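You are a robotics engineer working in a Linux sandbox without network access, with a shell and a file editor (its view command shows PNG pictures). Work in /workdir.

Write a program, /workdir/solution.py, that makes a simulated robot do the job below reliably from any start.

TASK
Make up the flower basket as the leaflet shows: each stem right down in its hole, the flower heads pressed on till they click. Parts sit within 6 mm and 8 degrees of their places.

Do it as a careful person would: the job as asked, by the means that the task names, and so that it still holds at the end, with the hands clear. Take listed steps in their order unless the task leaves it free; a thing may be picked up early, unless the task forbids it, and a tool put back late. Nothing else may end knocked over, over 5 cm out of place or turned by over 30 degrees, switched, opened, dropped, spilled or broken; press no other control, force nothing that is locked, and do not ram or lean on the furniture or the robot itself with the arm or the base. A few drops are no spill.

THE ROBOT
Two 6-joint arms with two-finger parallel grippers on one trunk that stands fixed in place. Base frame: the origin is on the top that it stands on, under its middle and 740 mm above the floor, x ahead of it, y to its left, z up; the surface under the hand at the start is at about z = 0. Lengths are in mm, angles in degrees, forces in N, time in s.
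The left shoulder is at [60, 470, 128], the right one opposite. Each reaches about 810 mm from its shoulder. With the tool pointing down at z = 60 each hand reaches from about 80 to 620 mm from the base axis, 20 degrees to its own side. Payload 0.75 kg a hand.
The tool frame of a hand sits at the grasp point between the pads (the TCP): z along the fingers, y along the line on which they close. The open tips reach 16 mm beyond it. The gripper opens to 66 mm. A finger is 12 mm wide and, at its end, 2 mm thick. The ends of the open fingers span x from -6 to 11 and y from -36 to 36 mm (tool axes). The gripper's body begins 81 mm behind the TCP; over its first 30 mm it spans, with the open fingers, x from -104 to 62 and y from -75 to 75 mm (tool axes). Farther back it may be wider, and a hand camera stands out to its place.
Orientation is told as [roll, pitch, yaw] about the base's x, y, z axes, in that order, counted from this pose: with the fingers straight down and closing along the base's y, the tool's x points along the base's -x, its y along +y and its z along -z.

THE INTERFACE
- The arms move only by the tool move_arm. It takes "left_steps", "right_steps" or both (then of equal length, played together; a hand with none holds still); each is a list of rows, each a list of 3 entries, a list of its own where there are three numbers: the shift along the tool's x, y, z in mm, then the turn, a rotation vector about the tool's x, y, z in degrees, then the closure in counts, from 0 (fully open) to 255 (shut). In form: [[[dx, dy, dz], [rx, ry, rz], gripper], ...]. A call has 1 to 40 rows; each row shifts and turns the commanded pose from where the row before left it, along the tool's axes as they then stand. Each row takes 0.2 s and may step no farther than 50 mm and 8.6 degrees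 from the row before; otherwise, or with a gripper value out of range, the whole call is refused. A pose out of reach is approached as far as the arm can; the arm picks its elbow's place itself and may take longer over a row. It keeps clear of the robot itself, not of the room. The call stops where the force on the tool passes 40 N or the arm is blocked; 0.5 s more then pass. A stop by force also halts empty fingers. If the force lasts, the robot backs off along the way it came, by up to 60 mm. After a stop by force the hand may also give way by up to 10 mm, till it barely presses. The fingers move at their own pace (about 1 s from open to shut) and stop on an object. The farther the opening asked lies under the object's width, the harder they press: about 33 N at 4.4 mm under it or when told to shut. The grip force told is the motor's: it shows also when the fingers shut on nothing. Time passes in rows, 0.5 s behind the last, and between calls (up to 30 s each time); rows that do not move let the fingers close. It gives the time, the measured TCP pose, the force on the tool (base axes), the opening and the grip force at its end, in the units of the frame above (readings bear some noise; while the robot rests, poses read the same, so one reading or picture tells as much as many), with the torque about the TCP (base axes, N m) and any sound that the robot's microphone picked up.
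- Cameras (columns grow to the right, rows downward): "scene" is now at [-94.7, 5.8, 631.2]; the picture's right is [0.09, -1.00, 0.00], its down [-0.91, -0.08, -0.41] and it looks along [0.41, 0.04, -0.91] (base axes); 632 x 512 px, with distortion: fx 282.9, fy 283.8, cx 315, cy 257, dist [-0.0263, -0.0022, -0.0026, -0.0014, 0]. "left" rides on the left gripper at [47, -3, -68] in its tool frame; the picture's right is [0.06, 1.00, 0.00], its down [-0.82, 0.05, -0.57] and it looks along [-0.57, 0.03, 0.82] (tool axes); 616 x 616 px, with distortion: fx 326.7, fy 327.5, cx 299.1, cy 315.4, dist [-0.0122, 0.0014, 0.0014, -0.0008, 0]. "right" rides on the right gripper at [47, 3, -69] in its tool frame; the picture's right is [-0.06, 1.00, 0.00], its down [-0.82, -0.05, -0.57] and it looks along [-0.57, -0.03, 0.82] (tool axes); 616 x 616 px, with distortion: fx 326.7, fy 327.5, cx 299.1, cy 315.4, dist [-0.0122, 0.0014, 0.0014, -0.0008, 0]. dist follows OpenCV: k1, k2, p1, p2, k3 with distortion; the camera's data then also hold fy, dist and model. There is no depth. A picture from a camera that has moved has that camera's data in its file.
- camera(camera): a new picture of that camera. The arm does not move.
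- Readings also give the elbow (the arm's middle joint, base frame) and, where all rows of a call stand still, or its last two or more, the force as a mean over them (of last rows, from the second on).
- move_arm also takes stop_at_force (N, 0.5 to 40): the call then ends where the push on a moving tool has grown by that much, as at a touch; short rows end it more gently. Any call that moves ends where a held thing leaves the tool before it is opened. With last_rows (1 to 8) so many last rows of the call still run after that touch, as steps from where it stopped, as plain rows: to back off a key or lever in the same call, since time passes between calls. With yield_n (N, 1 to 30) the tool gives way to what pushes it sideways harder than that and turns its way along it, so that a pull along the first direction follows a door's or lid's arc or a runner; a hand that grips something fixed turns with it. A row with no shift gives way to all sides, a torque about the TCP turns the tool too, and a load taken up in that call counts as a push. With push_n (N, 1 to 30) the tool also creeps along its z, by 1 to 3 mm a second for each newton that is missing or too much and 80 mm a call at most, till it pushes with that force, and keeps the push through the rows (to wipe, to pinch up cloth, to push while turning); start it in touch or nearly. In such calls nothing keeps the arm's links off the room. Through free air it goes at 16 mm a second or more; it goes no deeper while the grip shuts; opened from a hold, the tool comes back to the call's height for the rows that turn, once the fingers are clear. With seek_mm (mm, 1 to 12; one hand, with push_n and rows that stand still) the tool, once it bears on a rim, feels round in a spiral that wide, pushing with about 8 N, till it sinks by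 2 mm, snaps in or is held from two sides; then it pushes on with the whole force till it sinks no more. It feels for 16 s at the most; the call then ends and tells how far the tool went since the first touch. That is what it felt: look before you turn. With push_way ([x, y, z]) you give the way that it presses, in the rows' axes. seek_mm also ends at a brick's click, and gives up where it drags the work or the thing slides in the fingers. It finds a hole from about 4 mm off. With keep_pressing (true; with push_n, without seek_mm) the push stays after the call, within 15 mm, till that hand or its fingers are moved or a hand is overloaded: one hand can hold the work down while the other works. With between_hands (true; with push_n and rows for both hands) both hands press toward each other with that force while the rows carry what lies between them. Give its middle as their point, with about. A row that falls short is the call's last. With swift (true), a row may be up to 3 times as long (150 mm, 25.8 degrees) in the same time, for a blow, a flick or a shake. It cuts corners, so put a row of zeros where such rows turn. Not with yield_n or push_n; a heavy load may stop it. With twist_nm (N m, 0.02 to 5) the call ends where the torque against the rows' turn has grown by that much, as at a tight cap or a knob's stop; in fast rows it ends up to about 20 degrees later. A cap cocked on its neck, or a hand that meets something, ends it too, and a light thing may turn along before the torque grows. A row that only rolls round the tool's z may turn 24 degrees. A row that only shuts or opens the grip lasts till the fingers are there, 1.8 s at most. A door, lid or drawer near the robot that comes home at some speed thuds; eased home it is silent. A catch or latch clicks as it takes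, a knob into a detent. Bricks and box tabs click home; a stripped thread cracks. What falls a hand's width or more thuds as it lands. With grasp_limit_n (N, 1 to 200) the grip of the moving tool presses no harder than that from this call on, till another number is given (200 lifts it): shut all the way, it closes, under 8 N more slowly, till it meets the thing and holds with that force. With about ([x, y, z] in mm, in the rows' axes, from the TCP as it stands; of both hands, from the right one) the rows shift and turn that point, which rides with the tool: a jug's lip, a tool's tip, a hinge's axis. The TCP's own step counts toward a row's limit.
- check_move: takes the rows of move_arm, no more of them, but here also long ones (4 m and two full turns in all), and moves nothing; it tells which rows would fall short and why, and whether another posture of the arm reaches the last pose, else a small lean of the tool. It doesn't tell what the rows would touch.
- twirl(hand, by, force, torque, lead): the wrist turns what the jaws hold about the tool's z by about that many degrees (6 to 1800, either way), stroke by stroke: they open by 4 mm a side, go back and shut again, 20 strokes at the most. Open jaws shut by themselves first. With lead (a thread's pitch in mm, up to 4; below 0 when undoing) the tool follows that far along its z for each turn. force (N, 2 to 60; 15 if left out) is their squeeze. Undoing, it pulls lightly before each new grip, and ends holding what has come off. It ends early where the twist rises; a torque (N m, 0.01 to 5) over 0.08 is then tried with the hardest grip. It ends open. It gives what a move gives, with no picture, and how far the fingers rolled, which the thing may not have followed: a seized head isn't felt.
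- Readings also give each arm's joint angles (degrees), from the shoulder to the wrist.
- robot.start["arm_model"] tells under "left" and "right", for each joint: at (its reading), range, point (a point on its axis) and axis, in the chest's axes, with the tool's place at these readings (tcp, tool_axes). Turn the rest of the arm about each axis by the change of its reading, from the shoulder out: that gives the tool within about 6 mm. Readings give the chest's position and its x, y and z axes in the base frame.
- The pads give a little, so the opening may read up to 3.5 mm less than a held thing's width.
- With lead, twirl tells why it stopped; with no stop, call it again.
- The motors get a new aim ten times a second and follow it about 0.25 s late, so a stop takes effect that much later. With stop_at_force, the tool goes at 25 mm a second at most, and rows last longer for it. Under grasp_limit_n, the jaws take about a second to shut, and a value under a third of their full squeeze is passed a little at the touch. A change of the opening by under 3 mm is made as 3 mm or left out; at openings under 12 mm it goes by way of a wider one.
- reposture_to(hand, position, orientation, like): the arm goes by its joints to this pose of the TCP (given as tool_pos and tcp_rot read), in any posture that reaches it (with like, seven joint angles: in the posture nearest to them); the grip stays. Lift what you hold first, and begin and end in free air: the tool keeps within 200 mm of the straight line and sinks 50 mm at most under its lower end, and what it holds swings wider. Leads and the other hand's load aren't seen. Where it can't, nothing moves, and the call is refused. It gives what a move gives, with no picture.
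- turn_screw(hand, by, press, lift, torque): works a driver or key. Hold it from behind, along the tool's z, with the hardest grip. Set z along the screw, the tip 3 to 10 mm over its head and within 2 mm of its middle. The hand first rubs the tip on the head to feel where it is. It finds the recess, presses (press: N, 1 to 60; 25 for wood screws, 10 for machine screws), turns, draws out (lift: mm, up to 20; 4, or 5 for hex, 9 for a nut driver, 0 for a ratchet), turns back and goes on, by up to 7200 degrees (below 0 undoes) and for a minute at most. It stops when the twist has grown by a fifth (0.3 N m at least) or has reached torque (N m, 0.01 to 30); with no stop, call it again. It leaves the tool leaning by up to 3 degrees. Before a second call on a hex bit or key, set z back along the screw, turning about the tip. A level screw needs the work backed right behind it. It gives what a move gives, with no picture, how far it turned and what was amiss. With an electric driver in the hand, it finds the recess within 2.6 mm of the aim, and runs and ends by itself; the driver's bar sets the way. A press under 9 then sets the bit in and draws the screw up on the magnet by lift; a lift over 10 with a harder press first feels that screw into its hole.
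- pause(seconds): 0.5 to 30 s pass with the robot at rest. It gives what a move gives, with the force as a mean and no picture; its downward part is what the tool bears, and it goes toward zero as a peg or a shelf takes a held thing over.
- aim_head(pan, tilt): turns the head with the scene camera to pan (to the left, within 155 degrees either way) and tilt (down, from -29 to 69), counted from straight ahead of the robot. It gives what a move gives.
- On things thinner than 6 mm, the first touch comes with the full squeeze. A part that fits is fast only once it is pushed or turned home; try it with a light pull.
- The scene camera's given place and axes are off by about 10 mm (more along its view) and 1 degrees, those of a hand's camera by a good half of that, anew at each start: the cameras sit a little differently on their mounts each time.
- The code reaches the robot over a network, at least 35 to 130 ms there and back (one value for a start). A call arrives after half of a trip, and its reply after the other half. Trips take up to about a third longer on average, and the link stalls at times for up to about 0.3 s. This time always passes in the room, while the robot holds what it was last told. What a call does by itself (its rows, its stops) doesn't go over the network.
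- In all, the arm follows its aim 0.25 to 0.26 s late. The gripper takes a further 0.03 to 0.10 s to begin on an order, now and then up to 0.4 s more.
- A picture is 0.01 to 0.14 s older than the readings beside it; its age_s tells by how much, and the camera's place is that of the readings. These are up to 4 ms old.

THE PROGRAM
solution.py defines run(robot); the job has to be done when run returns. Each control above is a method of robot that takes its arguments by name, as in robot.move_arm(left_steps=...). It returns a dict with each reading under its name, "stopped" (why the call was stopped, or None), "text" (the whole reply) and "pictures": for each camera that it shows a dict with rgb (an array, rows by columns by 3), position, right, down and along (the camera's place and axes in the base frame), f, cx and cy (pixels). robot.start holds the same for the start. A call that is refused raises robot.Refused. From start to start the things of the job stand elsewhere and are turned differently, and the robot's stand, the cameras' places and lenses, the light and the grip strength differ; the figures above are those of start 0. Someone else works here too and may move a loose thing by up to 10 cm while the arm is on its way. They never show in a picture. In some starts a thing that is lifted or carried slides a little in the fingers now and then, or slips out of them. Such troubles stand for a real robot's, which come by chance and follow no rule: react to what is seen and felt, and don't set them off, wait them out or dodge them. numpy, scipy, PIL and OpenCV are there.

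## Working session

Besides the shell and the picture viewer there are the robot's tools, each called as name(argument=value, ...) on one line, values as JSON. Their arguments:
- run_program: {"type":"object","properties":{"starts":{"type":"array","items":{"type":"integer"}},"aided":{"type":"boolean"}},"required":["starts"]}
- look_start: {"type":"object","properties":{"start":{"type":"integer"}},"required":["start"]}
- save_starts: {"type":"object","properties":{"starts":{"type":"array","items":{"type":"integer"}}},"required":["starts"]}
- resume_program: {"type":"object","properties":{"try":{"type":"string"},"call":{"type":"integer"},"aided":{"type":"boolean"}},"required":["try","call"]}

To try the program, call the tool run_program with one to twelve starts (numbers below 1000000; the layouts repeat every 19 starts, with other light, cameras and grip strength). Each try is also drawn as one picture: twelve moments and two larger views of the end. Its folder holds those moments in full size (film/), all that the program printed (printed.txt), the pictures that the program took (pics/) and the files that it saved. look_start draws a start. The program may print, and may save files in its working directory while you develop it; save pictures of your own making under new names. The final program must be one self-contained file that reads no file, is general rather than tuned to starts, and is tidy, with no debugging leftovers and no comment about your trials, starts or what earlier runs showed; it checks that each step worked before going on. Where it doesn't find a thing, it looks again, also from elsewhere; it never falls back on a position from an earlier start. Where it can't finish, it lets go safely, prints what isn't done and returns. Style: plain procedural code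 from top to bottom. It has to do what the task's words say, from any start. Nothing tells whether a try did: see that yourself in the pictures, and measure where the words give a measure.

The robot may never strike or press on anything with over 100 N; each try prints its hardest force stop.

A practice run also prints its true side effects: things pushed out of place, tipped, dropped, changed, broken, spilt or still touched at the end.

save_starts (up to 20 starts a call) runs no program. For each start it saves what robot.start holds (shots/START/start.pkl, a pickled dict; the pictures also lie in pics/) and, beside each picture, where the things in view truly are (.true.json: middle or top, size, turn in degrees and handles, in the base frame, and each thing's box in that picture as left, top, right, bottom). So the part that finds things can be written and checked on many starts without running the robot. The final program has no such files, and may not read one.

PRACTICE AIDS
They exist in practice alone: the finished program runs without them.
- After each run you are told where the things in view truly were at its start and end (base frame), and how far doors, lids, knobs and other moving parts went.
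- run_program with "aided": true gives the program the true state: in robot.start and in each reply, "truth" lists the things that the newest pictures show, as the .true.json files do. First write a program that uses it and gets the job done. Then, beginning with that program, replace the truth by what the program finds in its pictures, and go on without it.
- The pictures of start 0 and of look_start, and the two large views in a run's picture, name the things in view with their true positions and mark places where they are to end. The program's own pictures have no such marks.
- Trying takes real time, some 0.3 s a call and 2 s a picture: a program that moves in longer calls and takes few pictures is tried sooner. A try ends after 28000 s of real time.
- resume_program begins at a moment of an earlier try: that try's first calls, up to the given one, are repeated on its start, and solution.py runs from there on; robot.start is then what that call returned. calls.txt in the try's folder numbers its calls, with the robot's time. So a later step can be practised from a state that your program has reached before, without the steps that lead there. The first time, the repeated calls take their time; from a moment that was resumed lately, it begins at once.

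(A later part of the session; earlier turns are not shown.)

View /tmp/a.png

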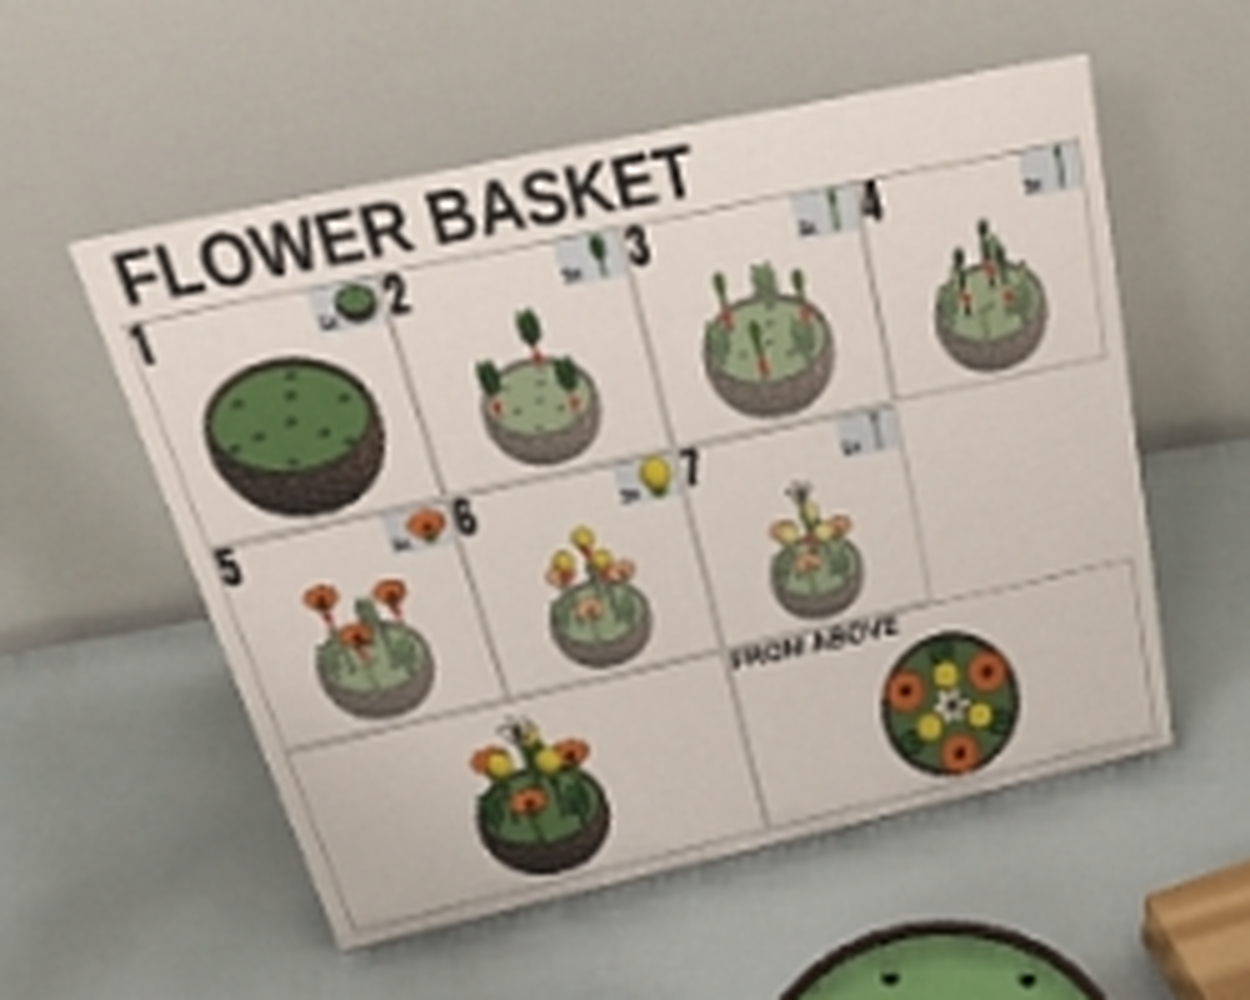

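View /tmp/b.png

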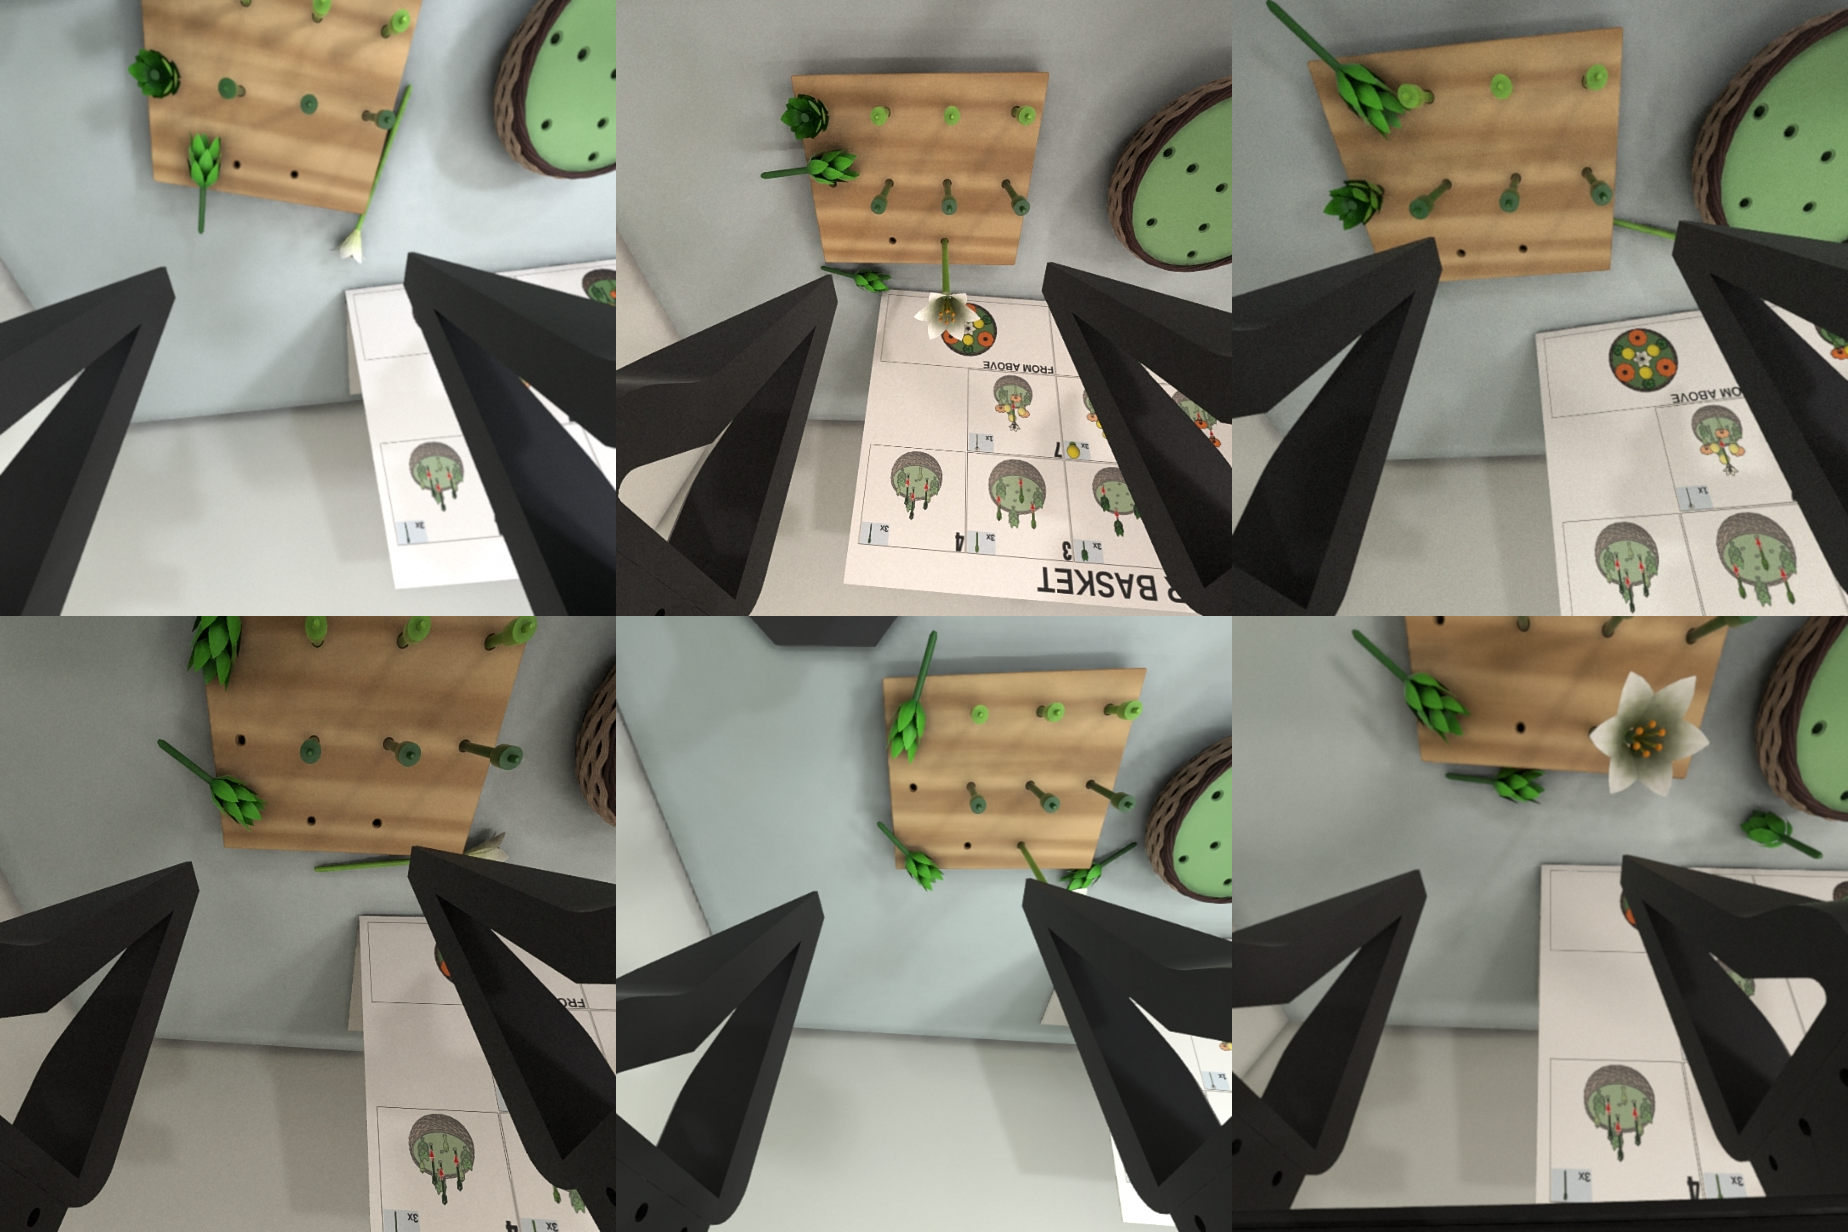

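```bash
mkdir -p /workdir/dev; cd /workdir; cat > solution.py <<'EOF'
import numpy as np, time
from scipy.spatial.transform import Rotation as Rot
R0=np.diag([-1.,1,-1])
def pose(r,h):
    return np.array(r[h+'_tool_pos'],float), Rot.from_euler('xyz',r[h+'_tcp_rot'],degrees=True).as_matrix()@R0
def show(tag,r,h='right'):
    print(tag,r['time_s'],r[h+'_tool_pos'],r[h+'_tcp_rot'],r[h+'_force'],r[h+'_joint angles'],r['stopped'],list(r['pictures']))
def run(robot):
    print([a for a in dir(robot) if not a.startswith('_')])
    r=robot.start; show('start',r)
    print(r.get('truth'))
    Z=[0,0,0]
    t=time.time(); r=robot.move_arm(right_steps=[[Z,Z,0]]); print(time.time()-t); print(r['text']); show('still',r)
    for k in range(2):
        r=robot.move_arm(right_steps=[[Z,Z,0]]); show('still',r)
    for ax in range(3):
        for sg in (1,-1):
            for k in range(6):
                d=[0,0,0]; d[ax]=sg*1.0
                r=robot.move_arm(right_steps=[[d,Z,0]]); show(f'ax{ax} {sg}',r)
    for d in ([0,0,-40],[0,0,40],[40,0,0],[-40,0,0],[0,-40,0],[0,40,0]):
        r=robot.move_arm(right_steps=[[d,Z,0]]); show(str(d),r)
        r=robot.pause(seconds=1); show('pause',r)
    print(robot.check_move(right_steps=[[[0,200,0],Z,0]])['text'])
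    r=robot.camera(camera='right'); print(r['text'], list(r))
EOF
```

```text
(no output)
```

run_program(starts=[2], aided=true)

```text
start 2: the program ran to its end; ended at 48 s after 53 calls; force stops 0; side effects: none; picture: runs/003_start2/film.png
truly, at the start (base frame, mm): foam-filled basket middle [314.0, 40.0, 31.0], turned -90.0 degrees; short stem middle [262.0, -125.0, 44.0], turned -85.0 degrees; long stem middle [320.0, -119.0, 59.0], turned -85.0 degrees; leaf sprig middle [277.0, -289.0, 48.0], turned -85.0 degrees; short stem middle [267.0, -179.0, 44.0], turned -85.0 degrees; long stem middle [325.0, -174.0, 59.0], turned -85.0 degrees; leaf sprig middle [335.0, -283.0, 48.0], turned -85.0 degrees; short stem middle [272.0, -234.0, 44.0], turned -85.0 degrees; long stem middle [330.0, -229.0, 59.0], turned -85.0 degrees; leaf sprig middle [388.0, -223.0, 48.0], turned -85.0 degrees; lily middle [381.0, -169.0, 89.0], turned -85.0 degrees; cosmos head middle [267.0, 332.0, 17.0], turned -86.0 degrees; pompom head middle [341.0, 337.0, 24.0], turned -86.0 degrees; cosmos head middle [272.0, 262.0, 17.0], turned -86.0 degrees; pompom head middle [346.0, 268.0, 24.0], turned -86.0 degrees; cosmos head middle [278.0, 192.0, 17.0], turned -86.0 degrees
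truly, at the end (base frame, mm): foam-filled basket middle [314.0, 40.0, 31.0], turned -90.0 degrees; short stem middle [262.0, -125.0, 44.0], turned -85.0 degrees; long stem middle [320.0, -119.0, 59.0], turned -85.0 degrees; leaf sprig middle [277.0, -289.0, 48.0], turned -85.0 degrees; short stem middle [267.0, -179.0, 44.0], turned -85.0 degrees; long stem middle [325.0, -174.0, 59.0], turned -85.0 degrees; leaf sprig middle [335.0, -283.0, 48.0], turned -85.0 degrees; short stem middle [272.0, -234.0, 44.0], turned -85.0 degrees; long stem middle [330.0, -229.0, 59.0], turned -85.0 degrees; leaf sprig middle [388.0, -223.0, 48.0], turned -85.0 degrees; lily middle [381.0, -169.0, 89.0], turned -85.0 degrees; cosmos head middle [267.0, 332.0, 17.0], turned -86.0 degrees; pompom head middle [341.0, 337.0, 24.0], turned -86.0 degrees; cosmos head middle [272.0, 262.0, 17.0], turned -86.0 degrees; pompom head middle [346.0, 268.0, 24.0], turned -86.0 degrees; cosmos head middle [278.0, 192.0, 17.0], turned -86.0 degrees
.3, 281.1] [-1.1, 0.8, 0.4] [6.6, 7.7, 4.5] [50.5, 9.8, 0.0, 67.1, -0.1, 104.4, 50.1] None []
ax2 -1 29.0 [312.9, -163.4, 281.1] [-1.1, 0.8, 0.4] [6.5, 6.6, 5.6] [50.5, 9.8, 0.0, 67.2, -0.1, 104.4, 50.1] None []
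ax2 -1 29.8 [312.9, -163.4, 281.1] [-1.1, 0.8, 0.4] [1.7, 3.2, -0.8] [50.5, 9.8, 0.0, 67.2, -0.1, 104.4, 50.1] None []
ax2 -1 30.7 [312.6, -163.8, 281.3] [-1.2, 0.9, 0.4] [-1.9, -1.3, -3.5] [50.5, 9.8, 0.0, 67.2, -0.1, 104.5, 50.1] None []
ax2 -1 31.5 [311.9, -164.3, 281.8] [-1.3, 1.0, 0.4] [-0.9, -0.5, -5.3] [50.5, 9.8, 0.0, 67.1, -0.1, 104.8, 50.1] None []
ax2 -1 32.4 [311.8, -164.4, 284.1] [-1.2, 0.9, 0.4] [-1.5, -2.2, -6.2] [50.5, 9.8, 0.0, 66.7, -0.1, 105.1, 50.1] None []
ax2 -1 33.2 [311.8, -164.4, 284.5] [-1.2, 0.9, 0.4] [0.9, 0.4, -3.4] [50.5, 9.8, 0.0, 66.6, -0.1, 105.1, 50.1] None []
[0, 0, -40] 34.1 [311.0, -165.8, 328.9] [-0.5, 0.3, 0.4] [-7.2, -8.9, -8.5] [50.5, 12.2, 0.0, 54.2, -0.1, 114.2, 50.1] None []
pause 35.7 [310.8, -165.6, 330.1] [-0.5, 0.3, 0.4] [-7.0, -7.8, -10.1] [50.5, 12.3, 0.0, 53.8, -0.1, 114.5, 50.1] None []
[0, 0, 40] 36.6 [312.0, -164.4, 288.2] [-1.2, 0.9, 0.4] [8.1, 11.3, 6.4] [50.5, 10.0, 0.0, 65.5, -0.1, 106.0, 50.1] None []
pause 38.2 [311.7, -164.4, 287.3] [-1.2, 0.9, 0.4] [8.0, 10.8, 6.4] [50.5, 9.9, 0.0, 65.9, -0.1, 105.7, 50.1] None []
[40, 0, 0] 39.0 [272.2, -163.8, 289.1] [-1.1, 0.6, 0.6] [6.2, 9.3, 6.1] [55.3, 4.8, 0.0, 72.3, -0.1, 104.2, 54.6] None []
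pause 40.7 [271.7, -164.2, 287.8] [-1.2, 0.7, 0.5] [6.3, 9.7, 5.6] [55.3, 4.7, 0.0, 72.7, -0.1, 104.0, 54.7] None []
[-40, 0, 0] 41.5 [310.0, -165.2, 290.4] [-0.6, 0.3, 0.2] [-6.0, -8.8, -7.9] [50.7, 9.0, 0.0, 66.4, -0.1, 105.2, 50.4] None []
pause 43.2 [310.7, -164.3, 290.1] [-0.5, 0.3, 0.2] [-6.4, -8.1, -7.2] [50.7, 9.3, 0.0, 66.1, -0.1, 105.2, 50.4] None []
[0, -40, 0] 44.0 [315.2, -201.3, 289.0] [-1.0, 0.8, 0.2] [7.2, 8.2, 6.6] [46.5, 4.3, 0.0, 73.0, -0.1, 103.9, 46.3] None []
pause 45.7 [314.9, -201.5, 288.0] [-1.0, 0.8, 0.2] [7.0, 8.6, 6.5] [46.5, 4.3, 0.0, 73.3, -0.1, 103.8, 46.3] None []
[0, 40, 0] 46.5 [309.4, -164.5, 290.2] [-0.6, 0.3, 0.6] [-7.2, -8.2, -7.2] [50.8, 9.1, 0.0, 66.4, -0.1, 105.2, 50.1] None []
pause 48.2 [309.9, -163.9, 290.9] [-0.5, 0.3, 0.6] [-6.6, -7.5, -7.5] [50.8, 9.2, 0.0, 66.1, -0.1, 105.3, 50.2] None []
right hand would fall short: row 1 (row 1: joint 5 at its end (1 is at the shoulder); short by 96.0 mm and 0.0 degrees; no clear posture reaches the last pose from here)
taken ['stopped', 'text', 'taken', 'truth', 'pictures']
```

```bash
cd /workdir; ls runs/003_start2 runs/003_start2/*/ | head -30; cut -c1-400 runs/003_start2/printed.txt | head -58; head -5 runs/003_start2/calls.txt
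```

```text
runs/003_start2:
calls.txt
film
film.png
pics
printed.txt
solution.py

runs/003_start2/film/:
00_0s.png
01_5s.png
02_10s.png
03_15s.png
04_20s.png
05_25s.png
06_25s.png
07_31s.png
08_36s.png
09_42s.png
10_48s.png
11_48s.png

runs/003_start2/pics/:
000_left.json
000_left.png
000_right.json
000_right.png
000_scene.json
000_scene.png
062_right.json
['Refused', 'start']
start 0.0 [311.9, -165.6, 290.6] [-0.6, 0.5, 0.3] [-0.7, -0.6, -0.3] [50.4, 9.4, 0.0, 66.0, 0.1, 105.5, 50.0] None ['scene', 'right', 'left']
[{'name': 'foam-filled basket', 'centre': [314.0, 40.0, 31.0], 'size': [160.0, 158.0, 62.0], 'yaw': -90.0, 'tilt': 0, 'foot_top_z': [0.0, 62.0]}, {'name': 'short stem', 'centre': [262.0, -125.0, 44.0], 'size': [12.0, 12.0, 79.0], 'yaw': -85.0, 'tilt': 0, 'foot_top_z': [4.0, 83.0]}, {'name': 'long stem', 'centre': [320.0, -119.0, 59.0], 'size': [12.0, 12.0, 109.0], 'yaw': -85.0, 'tilt': 0, 'foot_to
0.6207747459411621
time_s: 0.8
left_tool_pos: [329.2, 126.2, 233.7]
left_tcp_rot: [0.7, 0.6, -0.3]
left_force: [-0.2, 0.2, -1.3]
left_mean force: [-0.46, 0.45, -0.75]
left_wrist_torque: [-0.04, -0.15, 0.03]
left_width: 66.1
left_finger_force: 0.2
left_joint angles: [52.0, 16.4, 0.0, 67.0, 0.0, 97.6, 51.6]
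left_elbow: [146.9, 358.0, 399.0]
right_tool_pos: [312.0, -165.9, 290.6]
right_tcp_rot: [-0.6, 0.5, 0.3]
right_force: [-1.0, -1.8, -1.9]
right_mean force: [0.28, 0.01, 0.05]
right_wrist_torque: [0.11, 0.0, 0.01]
right_width: 66.1
right_finger_force: 0.1
right_joint angles: [50.4, 9.4, 0.0, 66.0, 0.0, 105.5, 50.0]
right_elbow: [129.1, -387.1, 413.9]
right joints allow a turn about the tool's z of: [120.0, -220.0]
chest position: [0.1, 0.1, 128.0]
chest axes: [[1.0, 0.0, 0.0], [0.0, 1.0, 0.0], [0.0, 0.0, 1.0]]
head pan, tilt: [4.6, 56.3]
still 0.8 [312.0, -165.9, 290.6] [-0.6, 0.5, 0.3] [-1.0, -1.8, -1.9] [50.4, 9.4, 0.0, 66.0, 0.0, 105.5, 50.0] None []
still 1.7 [312.0, -165.8, 290.6] [-0.6, 0.5, 0.3] [-0.7, -2.4, -1.5] [50.4, 9.4, 0.0, 66.0, 0.0, 105.5, 50.0] None []
still 2.6 [312.0, -165.8, 290.7] [-0.6, 0.5, 0.3] [-2.3, -1.7, -1.9] [50.4, 9.4, 0.0, 65.9, 0.0, 105.5, 50.0] None []
ax0 1 3.4 [311.9, -165.7, 290.0] [-0.7, 0.5, 0.3] [5.8, 6.5, 5.5] [50.4, 9.4, 0.0, 66.1, 0.0, 105.4, 50.0] None []
ax0 1 4.3 [311.1, -165.4, 288.8] [-0.8, 0.6, 0.4] [6.7, 7.9, 7.0] [50.5, 9.4, 0.0, 66.3, 0.0, 105.4, 50.1] None []
ax0 1 5.1 [309.4, -164.2, 288.9] [-0.8, 0.6, 0.5] [5.2, 5.8, 4.2] [50.8, 9.4, 0.0, 66.3, 0.0, 105.4, 50.3] None []
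ax0 1 6.0 [309.3, -164.1, 288.9] [-0.8, 0.6, 0.4] [4.1, 6.1, 3.9] [50.8, 9.4, 0.0, 66.3, 0.0, 105.4, 50.3] None []
ax0 1 6.8 [308.6, -163.5, 288.4] [-0.9, 0.7, 0.5] [6.8, 7.9, 6.1] [51.0, 9.4, 0.0, 66.4, 0.0, 105.4, 50.5] None []
ax0 1 7.7 [307.7, -163.7, 287.5] [-1.0, 0.8, 0.4] [8.3, 9.0, 5.8] [51.0, 9.3, 0.0, 66.6, 0.0, 105.3, 50.6] None []
ax0 -1 8.6 [307.7, -163.8, 287.5] [-1.0, 0.8, 0.4] [6.1, 6.8, 5.0] [51.1, 9.3, 0.0, 66.7, 0.0, 105.3, 50.6] None []
ax0 -1 9.4 [307.6, -163.8, 287.5] [-1.0, 0.8, 0.4] [2.9, 4.5, 1.6] [51.1, 9.3, 0.0, 66.7, 0.0, 105.3, 50.6] None []
ax0 -1 10.2 [307.6, -163.9, 287.6] [-1.0, 0.8, 0.4] [-0.5, 0.9, -2.5] [51.0, 9.3, 0.0, 66.7, 0.0, 105.3, 50.5] None []
ax0 -1 11.1 [308.0, -164.2, 287.8] [-1.0, 0.7, 0.4] [-3.4, -2.9, -5.7] [51.0, 9.3, 0.0, 66.7, 0.0, 105.3, 50.5] None []
ax0 -1 11.9 [308.2, -164.5, 287.6] [-1.0, 0.7, 0.4] [-0.2, 0.4, -1.0] [50.9, 9.3, 0.0, 66.7, 0.0, 105.3, 50.4] None []
ax0 -1 12.8 [310.3, -164.9, 291.0] [-0.6, 0.4, 0.4] [-7.3, -7.7, -8.3] [50.7, 9.3, 0.0, 66.0, 0.0, 105.5, 50.2] None []
ax1 1 13.6 [310.3, -164.8, 291.1] [-0.6, 0.4, 0.4] [-5.1, -5.0, -4.3] [50.7, 9.3, 0.0, 66.0, 0.0, 105.5, 50.2] None []
ax1 1 14.4 [310.6, -164.5, 291.0] [-0.6, 0.4, 0.4] [-6.9, -8.9, -7.4] [50.7, 9.3, 0.0, 65.9, 0.0, 105.5, 50.2] None []
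ax1 1 15.3 [310.6, -164.4, 291.1] [-0.6, 0.4, 0.4] [-6.1, -8.2, -7.0] [50.7, 9.4, 0.0, 65.9, 0.0, 105.5, 50.2] None []
ax1 1 16.2 [309.9, -163.5, 290.8] [-0.6, 0.4, 0.4] [-7.6, -7.8, -7.1] [50.8, 9.5, 0.0, 65.8, 0.0, 105.5, 50.3] None []
ax1 1 17.0 [311.3, -162.2, 290.3] [-0.6, 0.4, 0.4] [-6.8, -9.1, -7.8] [50.8, 9.8, 0.0, 65.4, 0.0, 105.5, 50.3] None []
ax1 1 17.8 [311.0, -161.0, 290.2] [-0.6, 0.4, 0.4] [-7.1, -8.7, -7.3] [50.9, 9.9, 0.0, 65.3, 0.0, 105.5, 50.4] None []
ax1 -1 18.7 [310.8, -161.2, 290.3] [-0.6, 0.4, 0.4] [-5.7, -8.1, -7.0] [50.9, 9.9, 0.0, 65.2, 0.0, 105.6, 50.4] None []
ax1 -1 19.5 [310.9, -161.2, 290.4] [-0.6, 0.4, 0.4] [-1.9, -3.0, -2.5] [50.9, 10.0, 0.0, 65.2, 0.0, 105.6, 50.4] None []
ax1 -1 20.4 [310.9, -161.2, 290.4] [-0.6, 0.4, 0.4] [-0.1, 0.2, -0.2] [50.9, 10.0, 0.0, 65.2, 0.0, 105.6, 50.4] None []
ax1 -1 21.2 [311.6, -161.8, 290.5] [-0.6, 0.4, 0.4] [2.2, 5.0, 3.4] [50.8, 9.9, 0.0, 65.2, 0.0, 105.6, 50.4] None []
ax1 -1 22.1 [312.2, -162.9, 288.4] [-0.8, 0.6, 0.4] [6.3, 7.4, 6.1] [50.6, 9.9, 0.0, 65.6, 0.0, 105.5, 50.2] None []
ax1 -1 22.9 [312.2, -163.0, 288.4] [-0.9, 0.6, 0.4] [5.2, 6.4, 5.0] [50.6, 9.9, 0.0, 65.6, 0.0, 105.5, 50.2] None []
ax2 1 23.7 [312.0, -163.2, 287.8] [-0.9, 0.7, 0.4] [5.8, 8.0, 5.9] [50.6, 9.9, 0.0, 65.8, 0.0, 105.5, 50.2] None []
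ax2 1 24.6 [312.7, -163.6, 286.8] [-1.0, 0.7, 0.4] [7.2, 9.0, 6.5] [50.6, 9.9, 0.0, 66.0, -0.1, 105.3, 50.1] None []
ax2 1 25.4 [312.6, -163.6, 285.0] [-1.0, 0.7, 0.4] [7.4, 9.2, 6.4] [50.5, 9.9, 0.0, 66.4, -0.1, 105.0, 50.1] None []
ax2 1 26.3 [312.7, -163.3, 284.0] [-1.0, 0.7, 0.4] [7.5, 8.5, 6.6] [50.5, 9.9, 0.0, 66.6, -0.1, 104.8, 50.1] None []
1 0.8 s move_arm
2 1.7 s move_arm
3 2.6 s move_arm
4 3.4 s move_arm
5 4.3 s move_arm
```

```bash
cd /workdir; cat > dev/base0.py <<'EOF'
import numpy as np, time, pickle, cv2
from scipy.spatial.transform import Rotation as Rot
np.set_printoptions(precision=2,suppress=True,linewidth=200)
R0=np.diag([-1.,1,-1])
Z3=[0.,0.,0.]
def ori(az,th,roll=0):
    return Rot.from_euler('xyz',[roll,-th,az],degrees=True).as_matrix()@R0
def pose(r,h):
    return np.array(r[h+'_tool_pos'],float), Rot.from_euler('xyz',r[h+'_tcp_rot'],degrees=True).as_matrix()@R0
class S: pass
def init(robot):
    S.robot=robot; S.r=robot.start; S.grip={'left':0,'right':0}; S.log=[]
    if 'left_tool_pos' not in S.r: S.r=robot.pause(seconds=0.5)
    for h in S.grip:
        if S.r[h+'_finger_force']>2: S.grip[h]=255
        else: S.grip[h]=int(np.clip(round(255*(1-S.r[h+'_width']/66)),0,255))
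    S.cmd={h:pose(S.r,h) for h in ('left','right')}
def show(tag,h):
    r=S.r
    print(tag,h[0],r['time_s'],r[h+'_tool_pos'],r[h+'_tcp_rot'],'F',r[h+'_force'],'w',r[h+'_width'],r[h+'_finger_force'],'q',r[h+'_joint angles'],r['stopped'])
def rows_to(h,way,step=35,turn=7):
    p,R=S.cmd[h]; rows=[]
    for p1,R1 in way:
        p1=np.array(p1,float)
        rv=Rot.from_matrix(R.T@R1).as_rotvec(degrees=True)
        n=max(1,int(np.ceil(max(np.linalg.norm(p1-p)/step,np.linalg.norm(rv)/turn))))
        d=(p1-p)/n
        for k in range(n):
            rows.append([(R.T@d).tolist(),(rv/n).tolist(),S.grip[h]])
            R=R@Rot.from_rotvec(rv/n,degrees=True).as_matrix()
        p=p1
    S.cmd[h]=(p,R)
    return rows
def play(h,rows,**kw):
    for i in range(0,len(rows),40):
        S.r=S.robot.move_arm(**{h+'_steps':rows[i:i+40]},**kw)
        if S.r['stopped']: print('STOP',S.r['stopped']); break
    return S.r
def go(h,p,R,**kw):
    return play(h,rows_to(h,[(p,R)]),**kw)
def snap(c,tag=''):
    r=S.robot.camera(camera=c); pic=r['pictures'][c]
    S.log.append(dict(cam=c,tag=tag,pic=pic,r={k:v for k,v in S.r.items() if k not in('pictures','text')},truth=r.get('truth')))
    return pic
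def save():
    pickle.dump(S.log,open('log.pkl','wb'))
def truth(name,r=None):
    return [t for t in (r or S.robot.start)['truth'] if t['name']==name]
EOF
cat > dev/e2.py <<'EOF'
def run(robot):
    init(robot)
    B=np.array(truth('foam-filled basket')[0]['centre']); B[2]=60
    print(B)
    go('left',[280,300,260],ori(-20,0))
    for h,sg in (('right',1),('left',-1)):
        for az,th,back,up in [(60,0,10,120),(60,20,30,110),(60,35,40,90),(60,45,50,90),(30,35,40,90),(90,35,40,90),(30,15,20,120),(95,15,20,120),(0,0,0,110),(60,-15,60,120)]:
            R=ori(sg*az,th)
            cam=R@np.array([47,0,-68.]); al=R@np.array([-.57,0,.82]); dn=R@np.array([-.82,0,-.57])
            v=al*np.cos(.35)-dn*np.sin(.35)
            p=B-v*215-cam
            rows=rows_to(h,[(p,R)])
            print(h,az,th,p,robot.check_move(**{h+'_steps':rows[:40]})['text'][:150])
            play(h,rows); show('at',h); snap(h,f'basket {az} {th}')
        go(h,[260,-sg*300,300],ori(sg*20,0))
    # the hand from the side
    go('left',[300,60,200],ori(0,0)); 
    go('right',[270,-130,230],ori(90,50)); show('side','right'); snap('right','hand side')
    go('left',[300,60,200],ori(-90,0)); snap('right','hand back')
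    go('left',[300,60,200],ori(-180,0)); snap('right','hand other side')
    S.grip['left']=235; play('left',[[Z3,Z3,235]]); snap('right','hand other side'); snap('left','shut'); show('shut','left')
    save()
EOF
cat dev/base0.py dev/e2.py > solution.py
```

```text
(no output)
```

run_program(starts=[10], aided=true)

```text
start 10: the program ran to its end; ended at 65 s after 73 calls; force stops 0; side effects: none; picture: runs/004_start10/film.png
truly, at the start (base frame, mm): foam-filled basket middle [266.0, 9.0, 31.0], turned -106.0 degrees; short stem middle [203.0, -137.0, 44.0], turned -91.0 degrees; long stem middle [261.0, -138.0, 59.0], turned -91.0 degrees; leaf sprig middle [199.0, -302.0, 48.0], turned -91.0 degrees; short stem middle [202.0, -192.0, 44.0], turned -91.0 degrees; long stem middle [260.0, -193.0, 59.0], turned -91.0 degrees; leaf sprig middle [257.0, -303.0, 48.0], turned -91.0 degrees; short stem middle [201.0, -247.0, 44.0], turned -91.0 degrees; long stem middle [259.0, -248.0, 59.0], turned -91.0 degrees; leaf sprig middle [345.0, -336.0, 10.0], turned -48.0 degrees; lily middle [317.0, -195.0, 89.0], turned -91.0 degrees; cosmos head middle [213.0, 328.0, 17.0], turned -80.0 degrees; pompom head middle [286.0, 341.0, 24.0], turned -80.0 degrees; cosmos head middle [226.0, 259.0, 17.0], turned -80.0 degrees; pompom head middle [299.0, 272.0, 24.0], turned -80.0 degrees; cosmos head middle [239.0, 190.0, 17.0], turned -80.0 degrees
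truly, at the end (base frame, mm): foam-filled basket middle [266.0, 9.0, 31.0], turned -106.0 degrees; short stem middle [203.0, -137.0, 44.0], turned -91.0 degrees; long stem middle [261.0, -138.0, 59.0], turned -91.0 degrees; leaf sprig middle [199.0, -302.0, 48.0], turned -91.0 degrees; short stem middle [202.0, -192.0, 44.0], turned -91.0 degrees; long stem middle [260.0, -193.0, 59.0], turned -91.0 degrees; leaf sprig middle [257.0, -303.0, 48.0], turned -91.0 degrees; long stem middle [259.0, -248.0, 59.0], turned -91.0 degrees; leaf sprig middle [345.0, -336.0, 10.0], turned -48.0 degrees; lily middle [317.0, -195.0, 89.0], turned -91.0 degrees; cosmos head middle [213.0, 328.0, 17.0], turned -80.0 degrees; pompom head middle [286.0, 341.0, 24.0], turned -80.0 degrees; cosmos head middle [226.0, 259.0, 17.0], turned -80.0 degrees; pompom head middle [299.0, 272.0, 24.0], turned -80.0 degrees; cosmos head middle [239.0, 190.0, 17.0], turned -80.0 degrees; pompom head middle [311.0, 204.0, 24.0], turned -80.0 degrees
 (row 4: the arm is stretched; short by 4.0 mm and 5.0 degrees; no clear posture reaches the last pos
at r 23.6 [264.8, 16.4, 195.8] [-2.2, 4.3, 19.4] F [-3.1, -7.0, -2.4] w 65.9 0.0 q [66.6, 51.0, 0.0, 14.4, 1.9, 119.1, 47.9] None
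left 60 0 [262.17  15.64 199.63] every row is in reach
at l 29.2 [260.3, 18.2, 202.2] [0.2, -0.1, -59.8] F [-5.7, 12.0, -5.6] w 65.9 0.0 q [66.2, 28.7, 0.0, 53.7, -0.2, 97.5, 6.3] None
left 60 20 [238.52  56.6  188.59] every row is in reach
at l 30.6 [239.3, 56.7, 184.8] [0.1, -19.2, -60.1] F [4.3, -9.9, 1.0] w 65.9 0.0 q [67.7, 5.7, 0.0, 93.4, -3.0, 62.0, 8.5] None
left 60 35 [222.81  83.8  169.98] every row is in reach
at l 31.9 [223.4, 84.7, 168.2] [0.2, -34.3, -60.0] F [3.9, -8.6, 0.4] w 65.9 0.0 q [69.7, -6.6, 0.0, 116.1, -9.4, 37.1, 15.5] None
left 60 45 [213.92  99.2  153.31] every row is in reach
at l 33.1 [216.0, 100.2, 152.5] [0.7, -44.6, -60.2] F [3.5, -8.2, 0.5] w 65.9 0.1 q [71.4, -11.8, 0.0, 129.4, -25.3, 20.3, 31.8] None
left 30 35 [191.2   52.19 169.98] every row is in reach
at l 34.9 [191.7, 56.6, 171.3] [0.2, -35.7, -30.3] F [-0.2, 7.3, -2.2] w 65.9 0.1 q [85.0, 2.2, 0.0, 105.6, -35.4, 55.5, 71.0] None
left 90 35 [266.    95.37 169.98] every row is in reach
at l 37.5 [263.9, 98.8, 171.5] [0.7, -35.3, -90.5] F [-6.0, 5.7, -1.8] w 65.9 0.0 q [51.6, -3.3, 0.0, 112.0, 29.4, 46.0, -54.7] None
left 30 15 [228.29  30.77 192.89] every row is in reach
at l 40.0 [227.5, 34.0, 194.1] [-0.1, -15.5, -30.0] F [-3.5, 9.0, -3.8] w 65.9 0.0 q [73.4, 13.4, 0.0, 80.3, -10.8, 75.2, 45.2] None
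left 95 15 [269.8   52.38 192.89] every row is in reach
at l 42.9 [268.1, 54.6, 195.0] [0.6, -15.2, -94.9] F [-5.4, 9.0, -3.2] w 65.9 0.1 q [59.9, 11.9, 0.0, 82.2, 8.5, 73.2, -36.6] None
left 0 0 [258.33   9.   199.63] every row is in reach
at l 46.5 [258.9, 11.6, 201.9] [-0.3, -0.5, -0.1] F [-5.2, 12.3, -4.9] w 65.9 0.0 q [66.7, 29.9, 0.0, 51.8, -0.3, 97.8, 66.5] None
left 60 -15 [280.37 -15.88 196.86] left hand would fall short: row 6, 7, 8, 9 (row 6: the arm is stretched; short by 4.0 mm and 6.0 degrees; no clear posture reaches the last pose from 
at l 48.4 [267.8, -2.5, 200.1] [2.2, 7.3, -32.0] F [-3.7, 8.0, -2.1] w 65.9 0.0 q [65.4, 49.9, 0.0, 16.0, 2.6, 121.4, 34.5] None
side r 56.9 [147.6, -105.3, 207.5] [-12.4, -58.1, 59.3] F [-0.4, 0.6, 3.8] w 65.9 0.1 q [97.9, -16.3, 0.0, 130.3, -69.0, 47.3, 87.5] None
shut l 64.9 [250.6, 76.2, 197.2] [5.6, 5.7, -151.9] F [-1.7, 1.6, 1.4] w 5.1 0.1 q [67.0, 11.8, 0.0, 80.9, -6.2, 82.2, -84.6] None
```

```bash
cd /workdir; head -22 runs/004_start10/printed.txt | cut -c1-220; ls runs/004_start10; cat > dev/mont.py <<'EOF'
import sys,pickle,numpy as np
from PIL import Image, ImageDraw
def mont(ims,out,cols=3,size=None,tags=None):
    ims=[Image.fromarray(i) if isinstance(i,np.ndarray) else i for i in ims]
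    if size: ims=[i.resize((size,int(size*i.height/i.width)),Image.LANCZOS) for i in ims]
    w=max(i.width for i in ims); h=max(i.height for i in ims)
    cols=min(cols,len(ims))
    W=Image.new('RGB',(w*cols,h*((len(ims)+cols-1)//cols)))
    for k,im in enumerate(ims):
        W.paste(im,((k%cols)*w,(k//cols)*h))
        if tags: ImageDraw.Draw(W).text(((k%cols)*w+4,(k//cols)*h+4),str(tags[k]),fill=(255,0,255))
    W.save(out)
if __name__=='__main__':
    L=pickle.load(open(sys.argv[1]+'/log.pkl','rb'))
    idx=[int(a) for a in sys.argv[2].split(',')] if sys.argv[2]!='all' else range(len(L))
    size=int(sys.argv[3]) if len(sys.argv)>3 else None
    cols=int(sys.argv[4]) if len(sys.argv)>4 else 3
    mont([L[i]['pic']['rgb'] for i in idx],'/tmp/m.png',cols,size or None,[f"{i} {L[i]['cam']} {L[i]['tag']}" for i in idx])
EOF
python3 dev/mont.py runs/004_start10 10,12,13,20,21,22,23,24 450 4
```

```text
[266.   9.  60.]
right 60 0 [262.17   2.36 199.63] every row is in reach
at r 4.7 [261.4, 1.4, 197.6] [-0.4, 0.3, 59.7] F [-6.9, -15.3, -6.8] w 65.9 0.1 q [67.0, 34.6, 0.0, 44.5, -0.4, 101.3, 7.2] None
right 60 20 [238.52 -38.6  188.59] every row is in reach
at r 6.2 [241.9, -37.8, 180.3] [-0.7, -18.6, 59.9] F [5.1, 12.3, 2.9] w 65.9 0.0 q [68.6, 9.7, 0.0, 88.7, -3.8, 63.3, 10.0] None
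right 60 35 [222.81 -65.8  169.98] every row is in reach
at r 7.6 [225.0, -65.3, 164.5] [-1.0, -34.1, 60.2] F [3.0, 9.8, -0.1] w 65.9 0.2 q [71.0, -2.9, 0.0, 112.5, -11.5, 37.6, 18.1] None
right 60 45 [213.92 -81.2  153.31] every row is in reach
at r 8.8 [217.7, -81.0, 149.1] [-0.7, -44.1, 59.9] F [3.0, 9.1, 0.1] w 65.9 0.1 q [72.4, -7.8, 0.0, 125.8, -27.2, 20.8, 34.7] None
right 30 35 [191.2  -34.19 169.98] every row is in reach
at r 10.5 [192.5, -37.1, 167.9] [-1.1, -35.4, 30.8] F [0.0, -8.4, -2.4] w 65.9 0.0 q [85.3, 6.2, 0.0, 101.0, -35.1, 56.8, 70.3] None
right 90 35 [266.   -77.37 169.98] every row is in reach
at r 13.1 [265.1, -79.7, 168.3] [-0.6, -34.6, 90.2] F [-5.2, -6.1, -2.1] w 65.9 0.1 q [53.7, -0.1, 0.0, 108.6, 27.4, 45.6, -51.2] None
right 30 15 [228.29 -12.77 192.89] every row is in reach
at r 15.7 [229.0, -15.2, 190.5] [-0.6, -15.2, 30.3] F [-2.7, -11.5, -3.7] w 65.9 0.1 q [74.1, 17.7, 0.0, 74.8, -11.2, 77.1, 45.3] None
right 95 15 [269.8  -34.38 192.89] every row is in reach
at r 18.4 [270.0, -35.5, 189.8] [-0.4, -14.2, 94.9] F [-5.4, -9.5, -5.2] w 65.9 0.1 q [61.1, 16.2, 0.0, 76.8, 7.8, 75.1, -35.0] None
right 0 0 [258.33   9.   199.63] every row is in reach
at r 22.0 [260.8, 7.9, 198.3] [-0.3, -0.7, 0.1] F [-6.5, -17.0, -6.3] w 65.9 0.1 q [67.5, 36.1, 0.0, 41.8, -0.8, 102.1, 67.2] None
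right 60 -15 [280.37  33.88 196.86] right hand would fall short: row 4, 5, 6, 7, 8, 9 (row 4: the arm is stretched; short by 4.0 mm and 5.0 degrees; no clear posture reaches the last pos
at r 23.6 [264.8, 16.4, 195.8] [-2.2, 4.3, 19.4] F [-3.1, -7.0, -2.4] w 65.9 0.0 q [66.6, 51.0, 0.0, 14.4, 1.9, 119.1, 47.9] None
left 60 0 [262.17  15.64 199.63] every row is in reach
calls.txt
film
film.png
log.pkl
pics
printed.txt
solution.py
```

View /tmp/m.png

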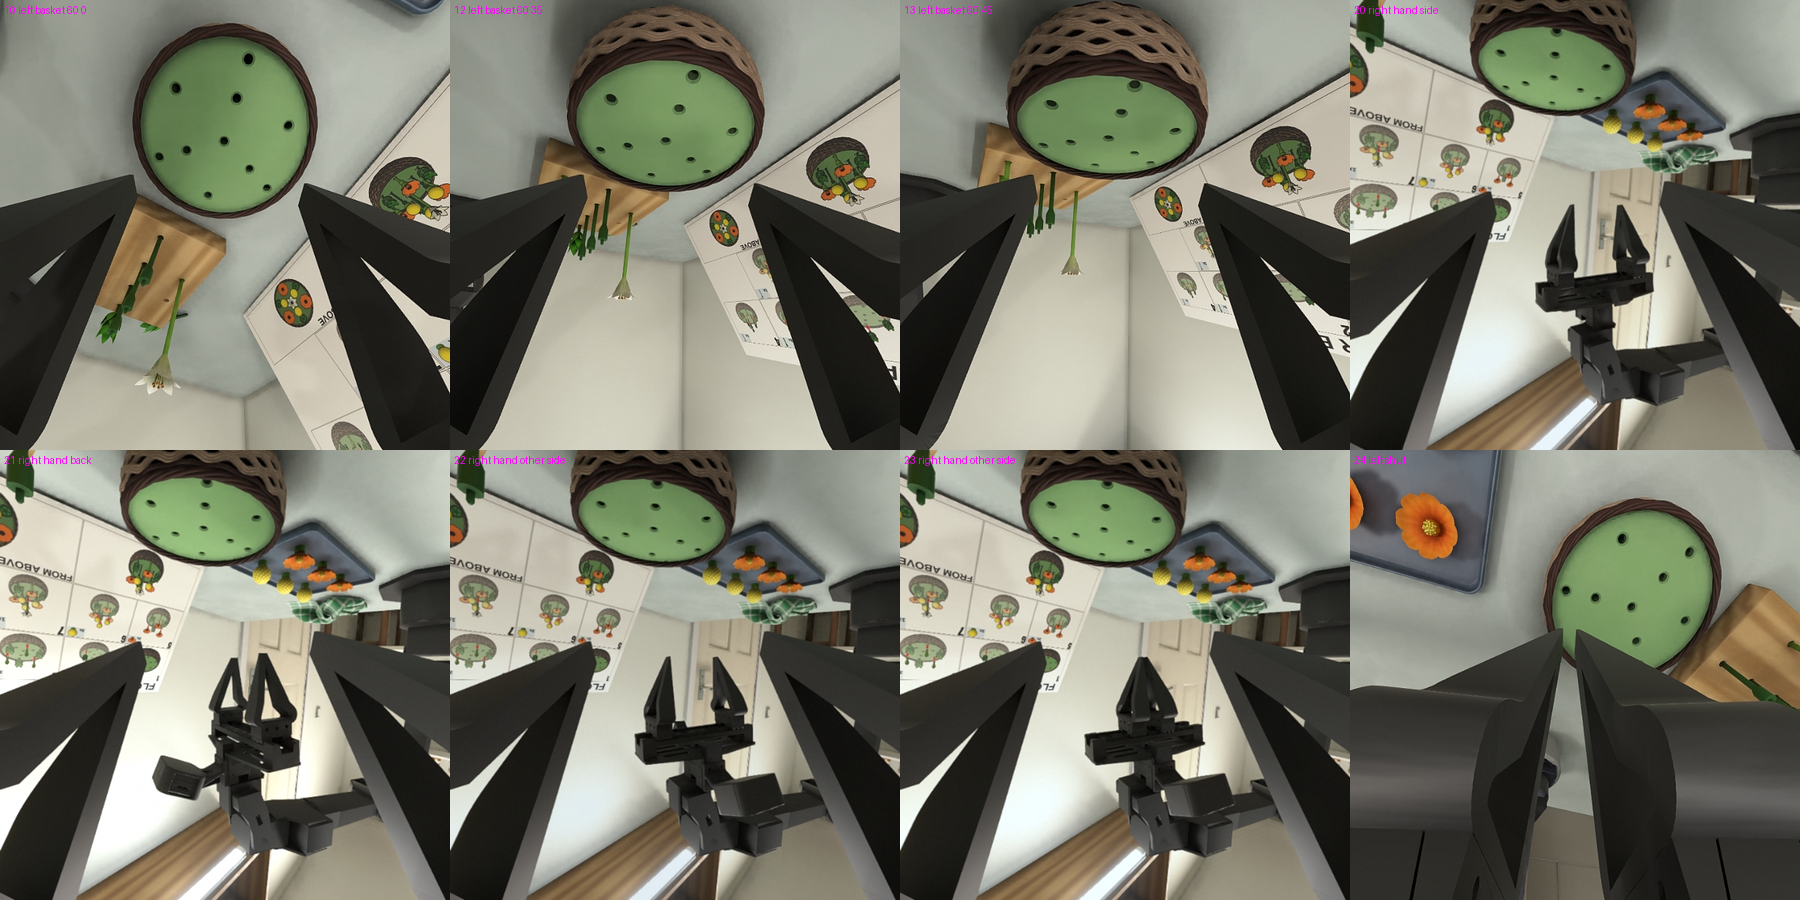

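```bash
cd /workdir; cat > dev/holes0.py <<'EOF'
import pickle,numpy as np,cv2
from scipy import ndimage as ndi
from scipy.optimize import least_squares
from scipy.spatial.transform import Rotation as Rot
np.set_printoptions(precision=2,suppress=True,linewidth=200)
def KD(p): return np.array([[p['f'],0,p['cx']],[0,p['fy'],p['cy']],[0,0,1]]),np.array(p['dist'],float)
def camR(p):
    R=np.array([p['right'],p['down'],p['along']]).T
    U,_,V=np.linalg.svd(R); return U@V
def rays(p,uv):
    K,D=KD(p); n=cv2.undistortPoints(np.array(uv,float).reshape(-1,1,2),K,D).reshape(-1,2)
    return np.c_[n,np.ones(len(n))]
def holes(p):
    im=cv2.GaussianBlur(p['rgb'].astype(np.float32),(0,0),0.8)
    r,g,b=im[...,0],im[...,1],im[...,2]
    m=(g>1.12*r)&(g>1.2*b)&(g>70)
    lab,n=ndi.label(m); k=np.argmax(np.bincount(lab.ravel())[1:])+1
    foam=ndi.binary_fill_holes(lab==k)
    bg=cv2.medianBlur(g.astype(np.uint8),31).astype(np.float32)
    d=(g/bg<0.72)&ndi.binary_erosion(foam,iterations=2)
    lab,n=ndi.label(d); out=[]
    for k in range(1,n+1):
        yy,xx=np.nonzero(lab==k)
        if len(yy)>12: out.append([xx.mean(),yy.mean()])
    return np.array(out)
if __name__=='__main__':
    L=pickle.load(open('runs/004_start10/log.pkl','rb'))[:20]
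    obs=[]
    for i,e in enumerate(L):
        p=e['pic']; h=holes(p); d=rays(p,h)@camR(p).T
        P=p['position']+d*((58-p['position'][2])/d[:,2])[:,None]
        c=P.mean(0); rr=np.linalg.norm(P-c,axis=1); a=np.degrees(np.arctan2(*(P-c)[:,1::-1].T))
        o=np.lexsort((a,rr//14))
        print(i,len(h),c,rr[o].round(0),a[o].round(0))
EOF
python3 dev/holes0.py; python3 -c "
import pickle,sys; sys.path.insert(0,'dev')
from mont import *
L=pickle.load(open('runs/004_start10/log.pkl','rb'))
ims=[Image.fromarray(L[i]['pic']['rgb']).rotate(180).crop((130,40,420,360)).resize((725,800),Image.LANCZOS) for i in (20,21)]+[Image.fromarray(L[12]['pic']['rgb']).crop((170,60,430,270)).resize((780,630),Image.LANCZOS)]
mont(ims,'/tmp/m.png',3)
"
```

```text
0 10 [267.77  -6.    58.  ] [ 0. 34. 35. 34. 56. 55. 56. 61. 62. 60.] [ 114. -139.  -17.  102.  -77.   42.  162. -138.  -18.  103.]
1 10 [266.44  -7.14  58.  ] [ 0. 33. 34. 33. 53. 52. 54. 59. 60. 58.] [  52. -139.  -17.  104.  -76.   42.  162. -138.  -17.  103.]
2 10 [264.02 -10.23  58.  ] [ 0. 31. 33. 32. 51. 50. 55. 52. 56. 58.] [ 123. -139.  -17.  104.  -75.   42.  104.  162. -138.  -17.]
3 10 [265.18 -11.65  58.  ] [ 0. 31. 32. 31. 52. 50. 49. 54. 52. 57.] [-175. -139.  -17.  105. -140.  -75.   42.  105.  162.  -17.]
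4 10 [275.58  -1.03  58.  ] [ 0. 34. 35. 34. 56. 55. 61. 62. 61. 56.] [  81. -139.  -18.  103.  -77.   42. -139.  -18.  103.  162.]
5 10 [257.63 -10.79  58.  ] [ 1. 31. 33. 31. 51. 50. 55. 53. 56. 58.] [  35. -139.  -17.  104.  -75.   42.  104.  162. -138.  -17.]
6 10 [269.53  -4.78  58.  ] [ 0. 34. 35. 34. 55. 54. 55. 60. 61. 60.] [  89. -138.  -18.  103.  -77.   42.  162. -138.  -18.  103.]
7 10 [266.   -9.2  58. ] [ 0. 33. 34. 33. 53. 53. 54. 60. 60. 58.] [  58. -139.  -17.  103.  -77.   42.  163. -138.  -17.  103.]
8 10 [268.31  -4.25  58.  ] [ 0. 35. 35. 35. 55. 56. 62. 57. 62. 61.] [  69. -138.  -18.  102.   42.  161. -138.  -77.  -18.  102.]
9 10 [266.72  -5.94  58.  ] [ 0. 35. 35. 35. 55. 62. 57. 62. 61. 56.] [  93. -138.  -18.  103.   43. -138.  -77.  -18.  102.  161.]
10 10 [269.2   14.85  58.  ] [ 0. 34. 34. 34. 54. 55. 54. 60. 60. 60.] [ -97. -133.  -13.  108.  -73.   47.  167. -133.  -13.  107.]
11 10 [266.35  15.54  58.  ] [ 0. 34. 34. 33. 53. 54. 54. 59. 60. 59.] [ 160. -134.  -14.  106.  -74.   46.  167. -134.  -14.  107.]
12 10 [262.74  14.15  58.  ] [ 0. 34. 33. 34. 54. 54. 53. 59. 59. 59.] [ -73. -134.  -14.  106.  -74.   46.  166. -134.  -14.  106.]
13 9 [260.68   6.28  58.  ] [ 6. 31. 30. 40. 46. 55. 57. 57. 56.] [ 102. -144.   -2.  105.  -75.   -8. -139.   52.  160.]
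14 10 [263.55   5.12  58.  ] [ 0. 34. 34. 35. 54. 55. 61. 57. 61. 62.] [ 104. -133.  -14.  107.   47.  165. -132.  -73.  -14.  107.]
15 10 [266.71  25.31  58.  ] [ 0. 32. 32. 31. 50. 51. 55. 52. 56. 57.] [ -66. -134.  -13.  106.  -74.   45.  106.  167. -135.  -13.]
16 10 [266.1   10.27  58.  ] [ 0. 34. 34. 34. 55. 55. 55. 60. 61. 61.] [-132. -133.  -13.  107.  -73.   47.  167. -133.  -13.  107.]
17 10 [271.23  17.98  58.  ] [ 0. 33. 34. 33. 53. 53. 53. 58. 59. 59.] [-168. -134.  -14.  107.  -73.   46.  167. -134.  -14.  107.]
18 10 [265.03   9.16  58.  ] [ 0. 34. 34. 34. 54. 55. 54. 60. 60. 60.] [ -86. -132.  -12.  108.  -73.   48.  168. -132.  -13.  108.]
19 10 [265.04  12.37  58.  ] [ 0. 34. 34. 34. 54. 55. 54. 60. 60. 60.] [-123. -132.  -12.  108.  -72.   48.  168. -132.  -12.  108.]
```

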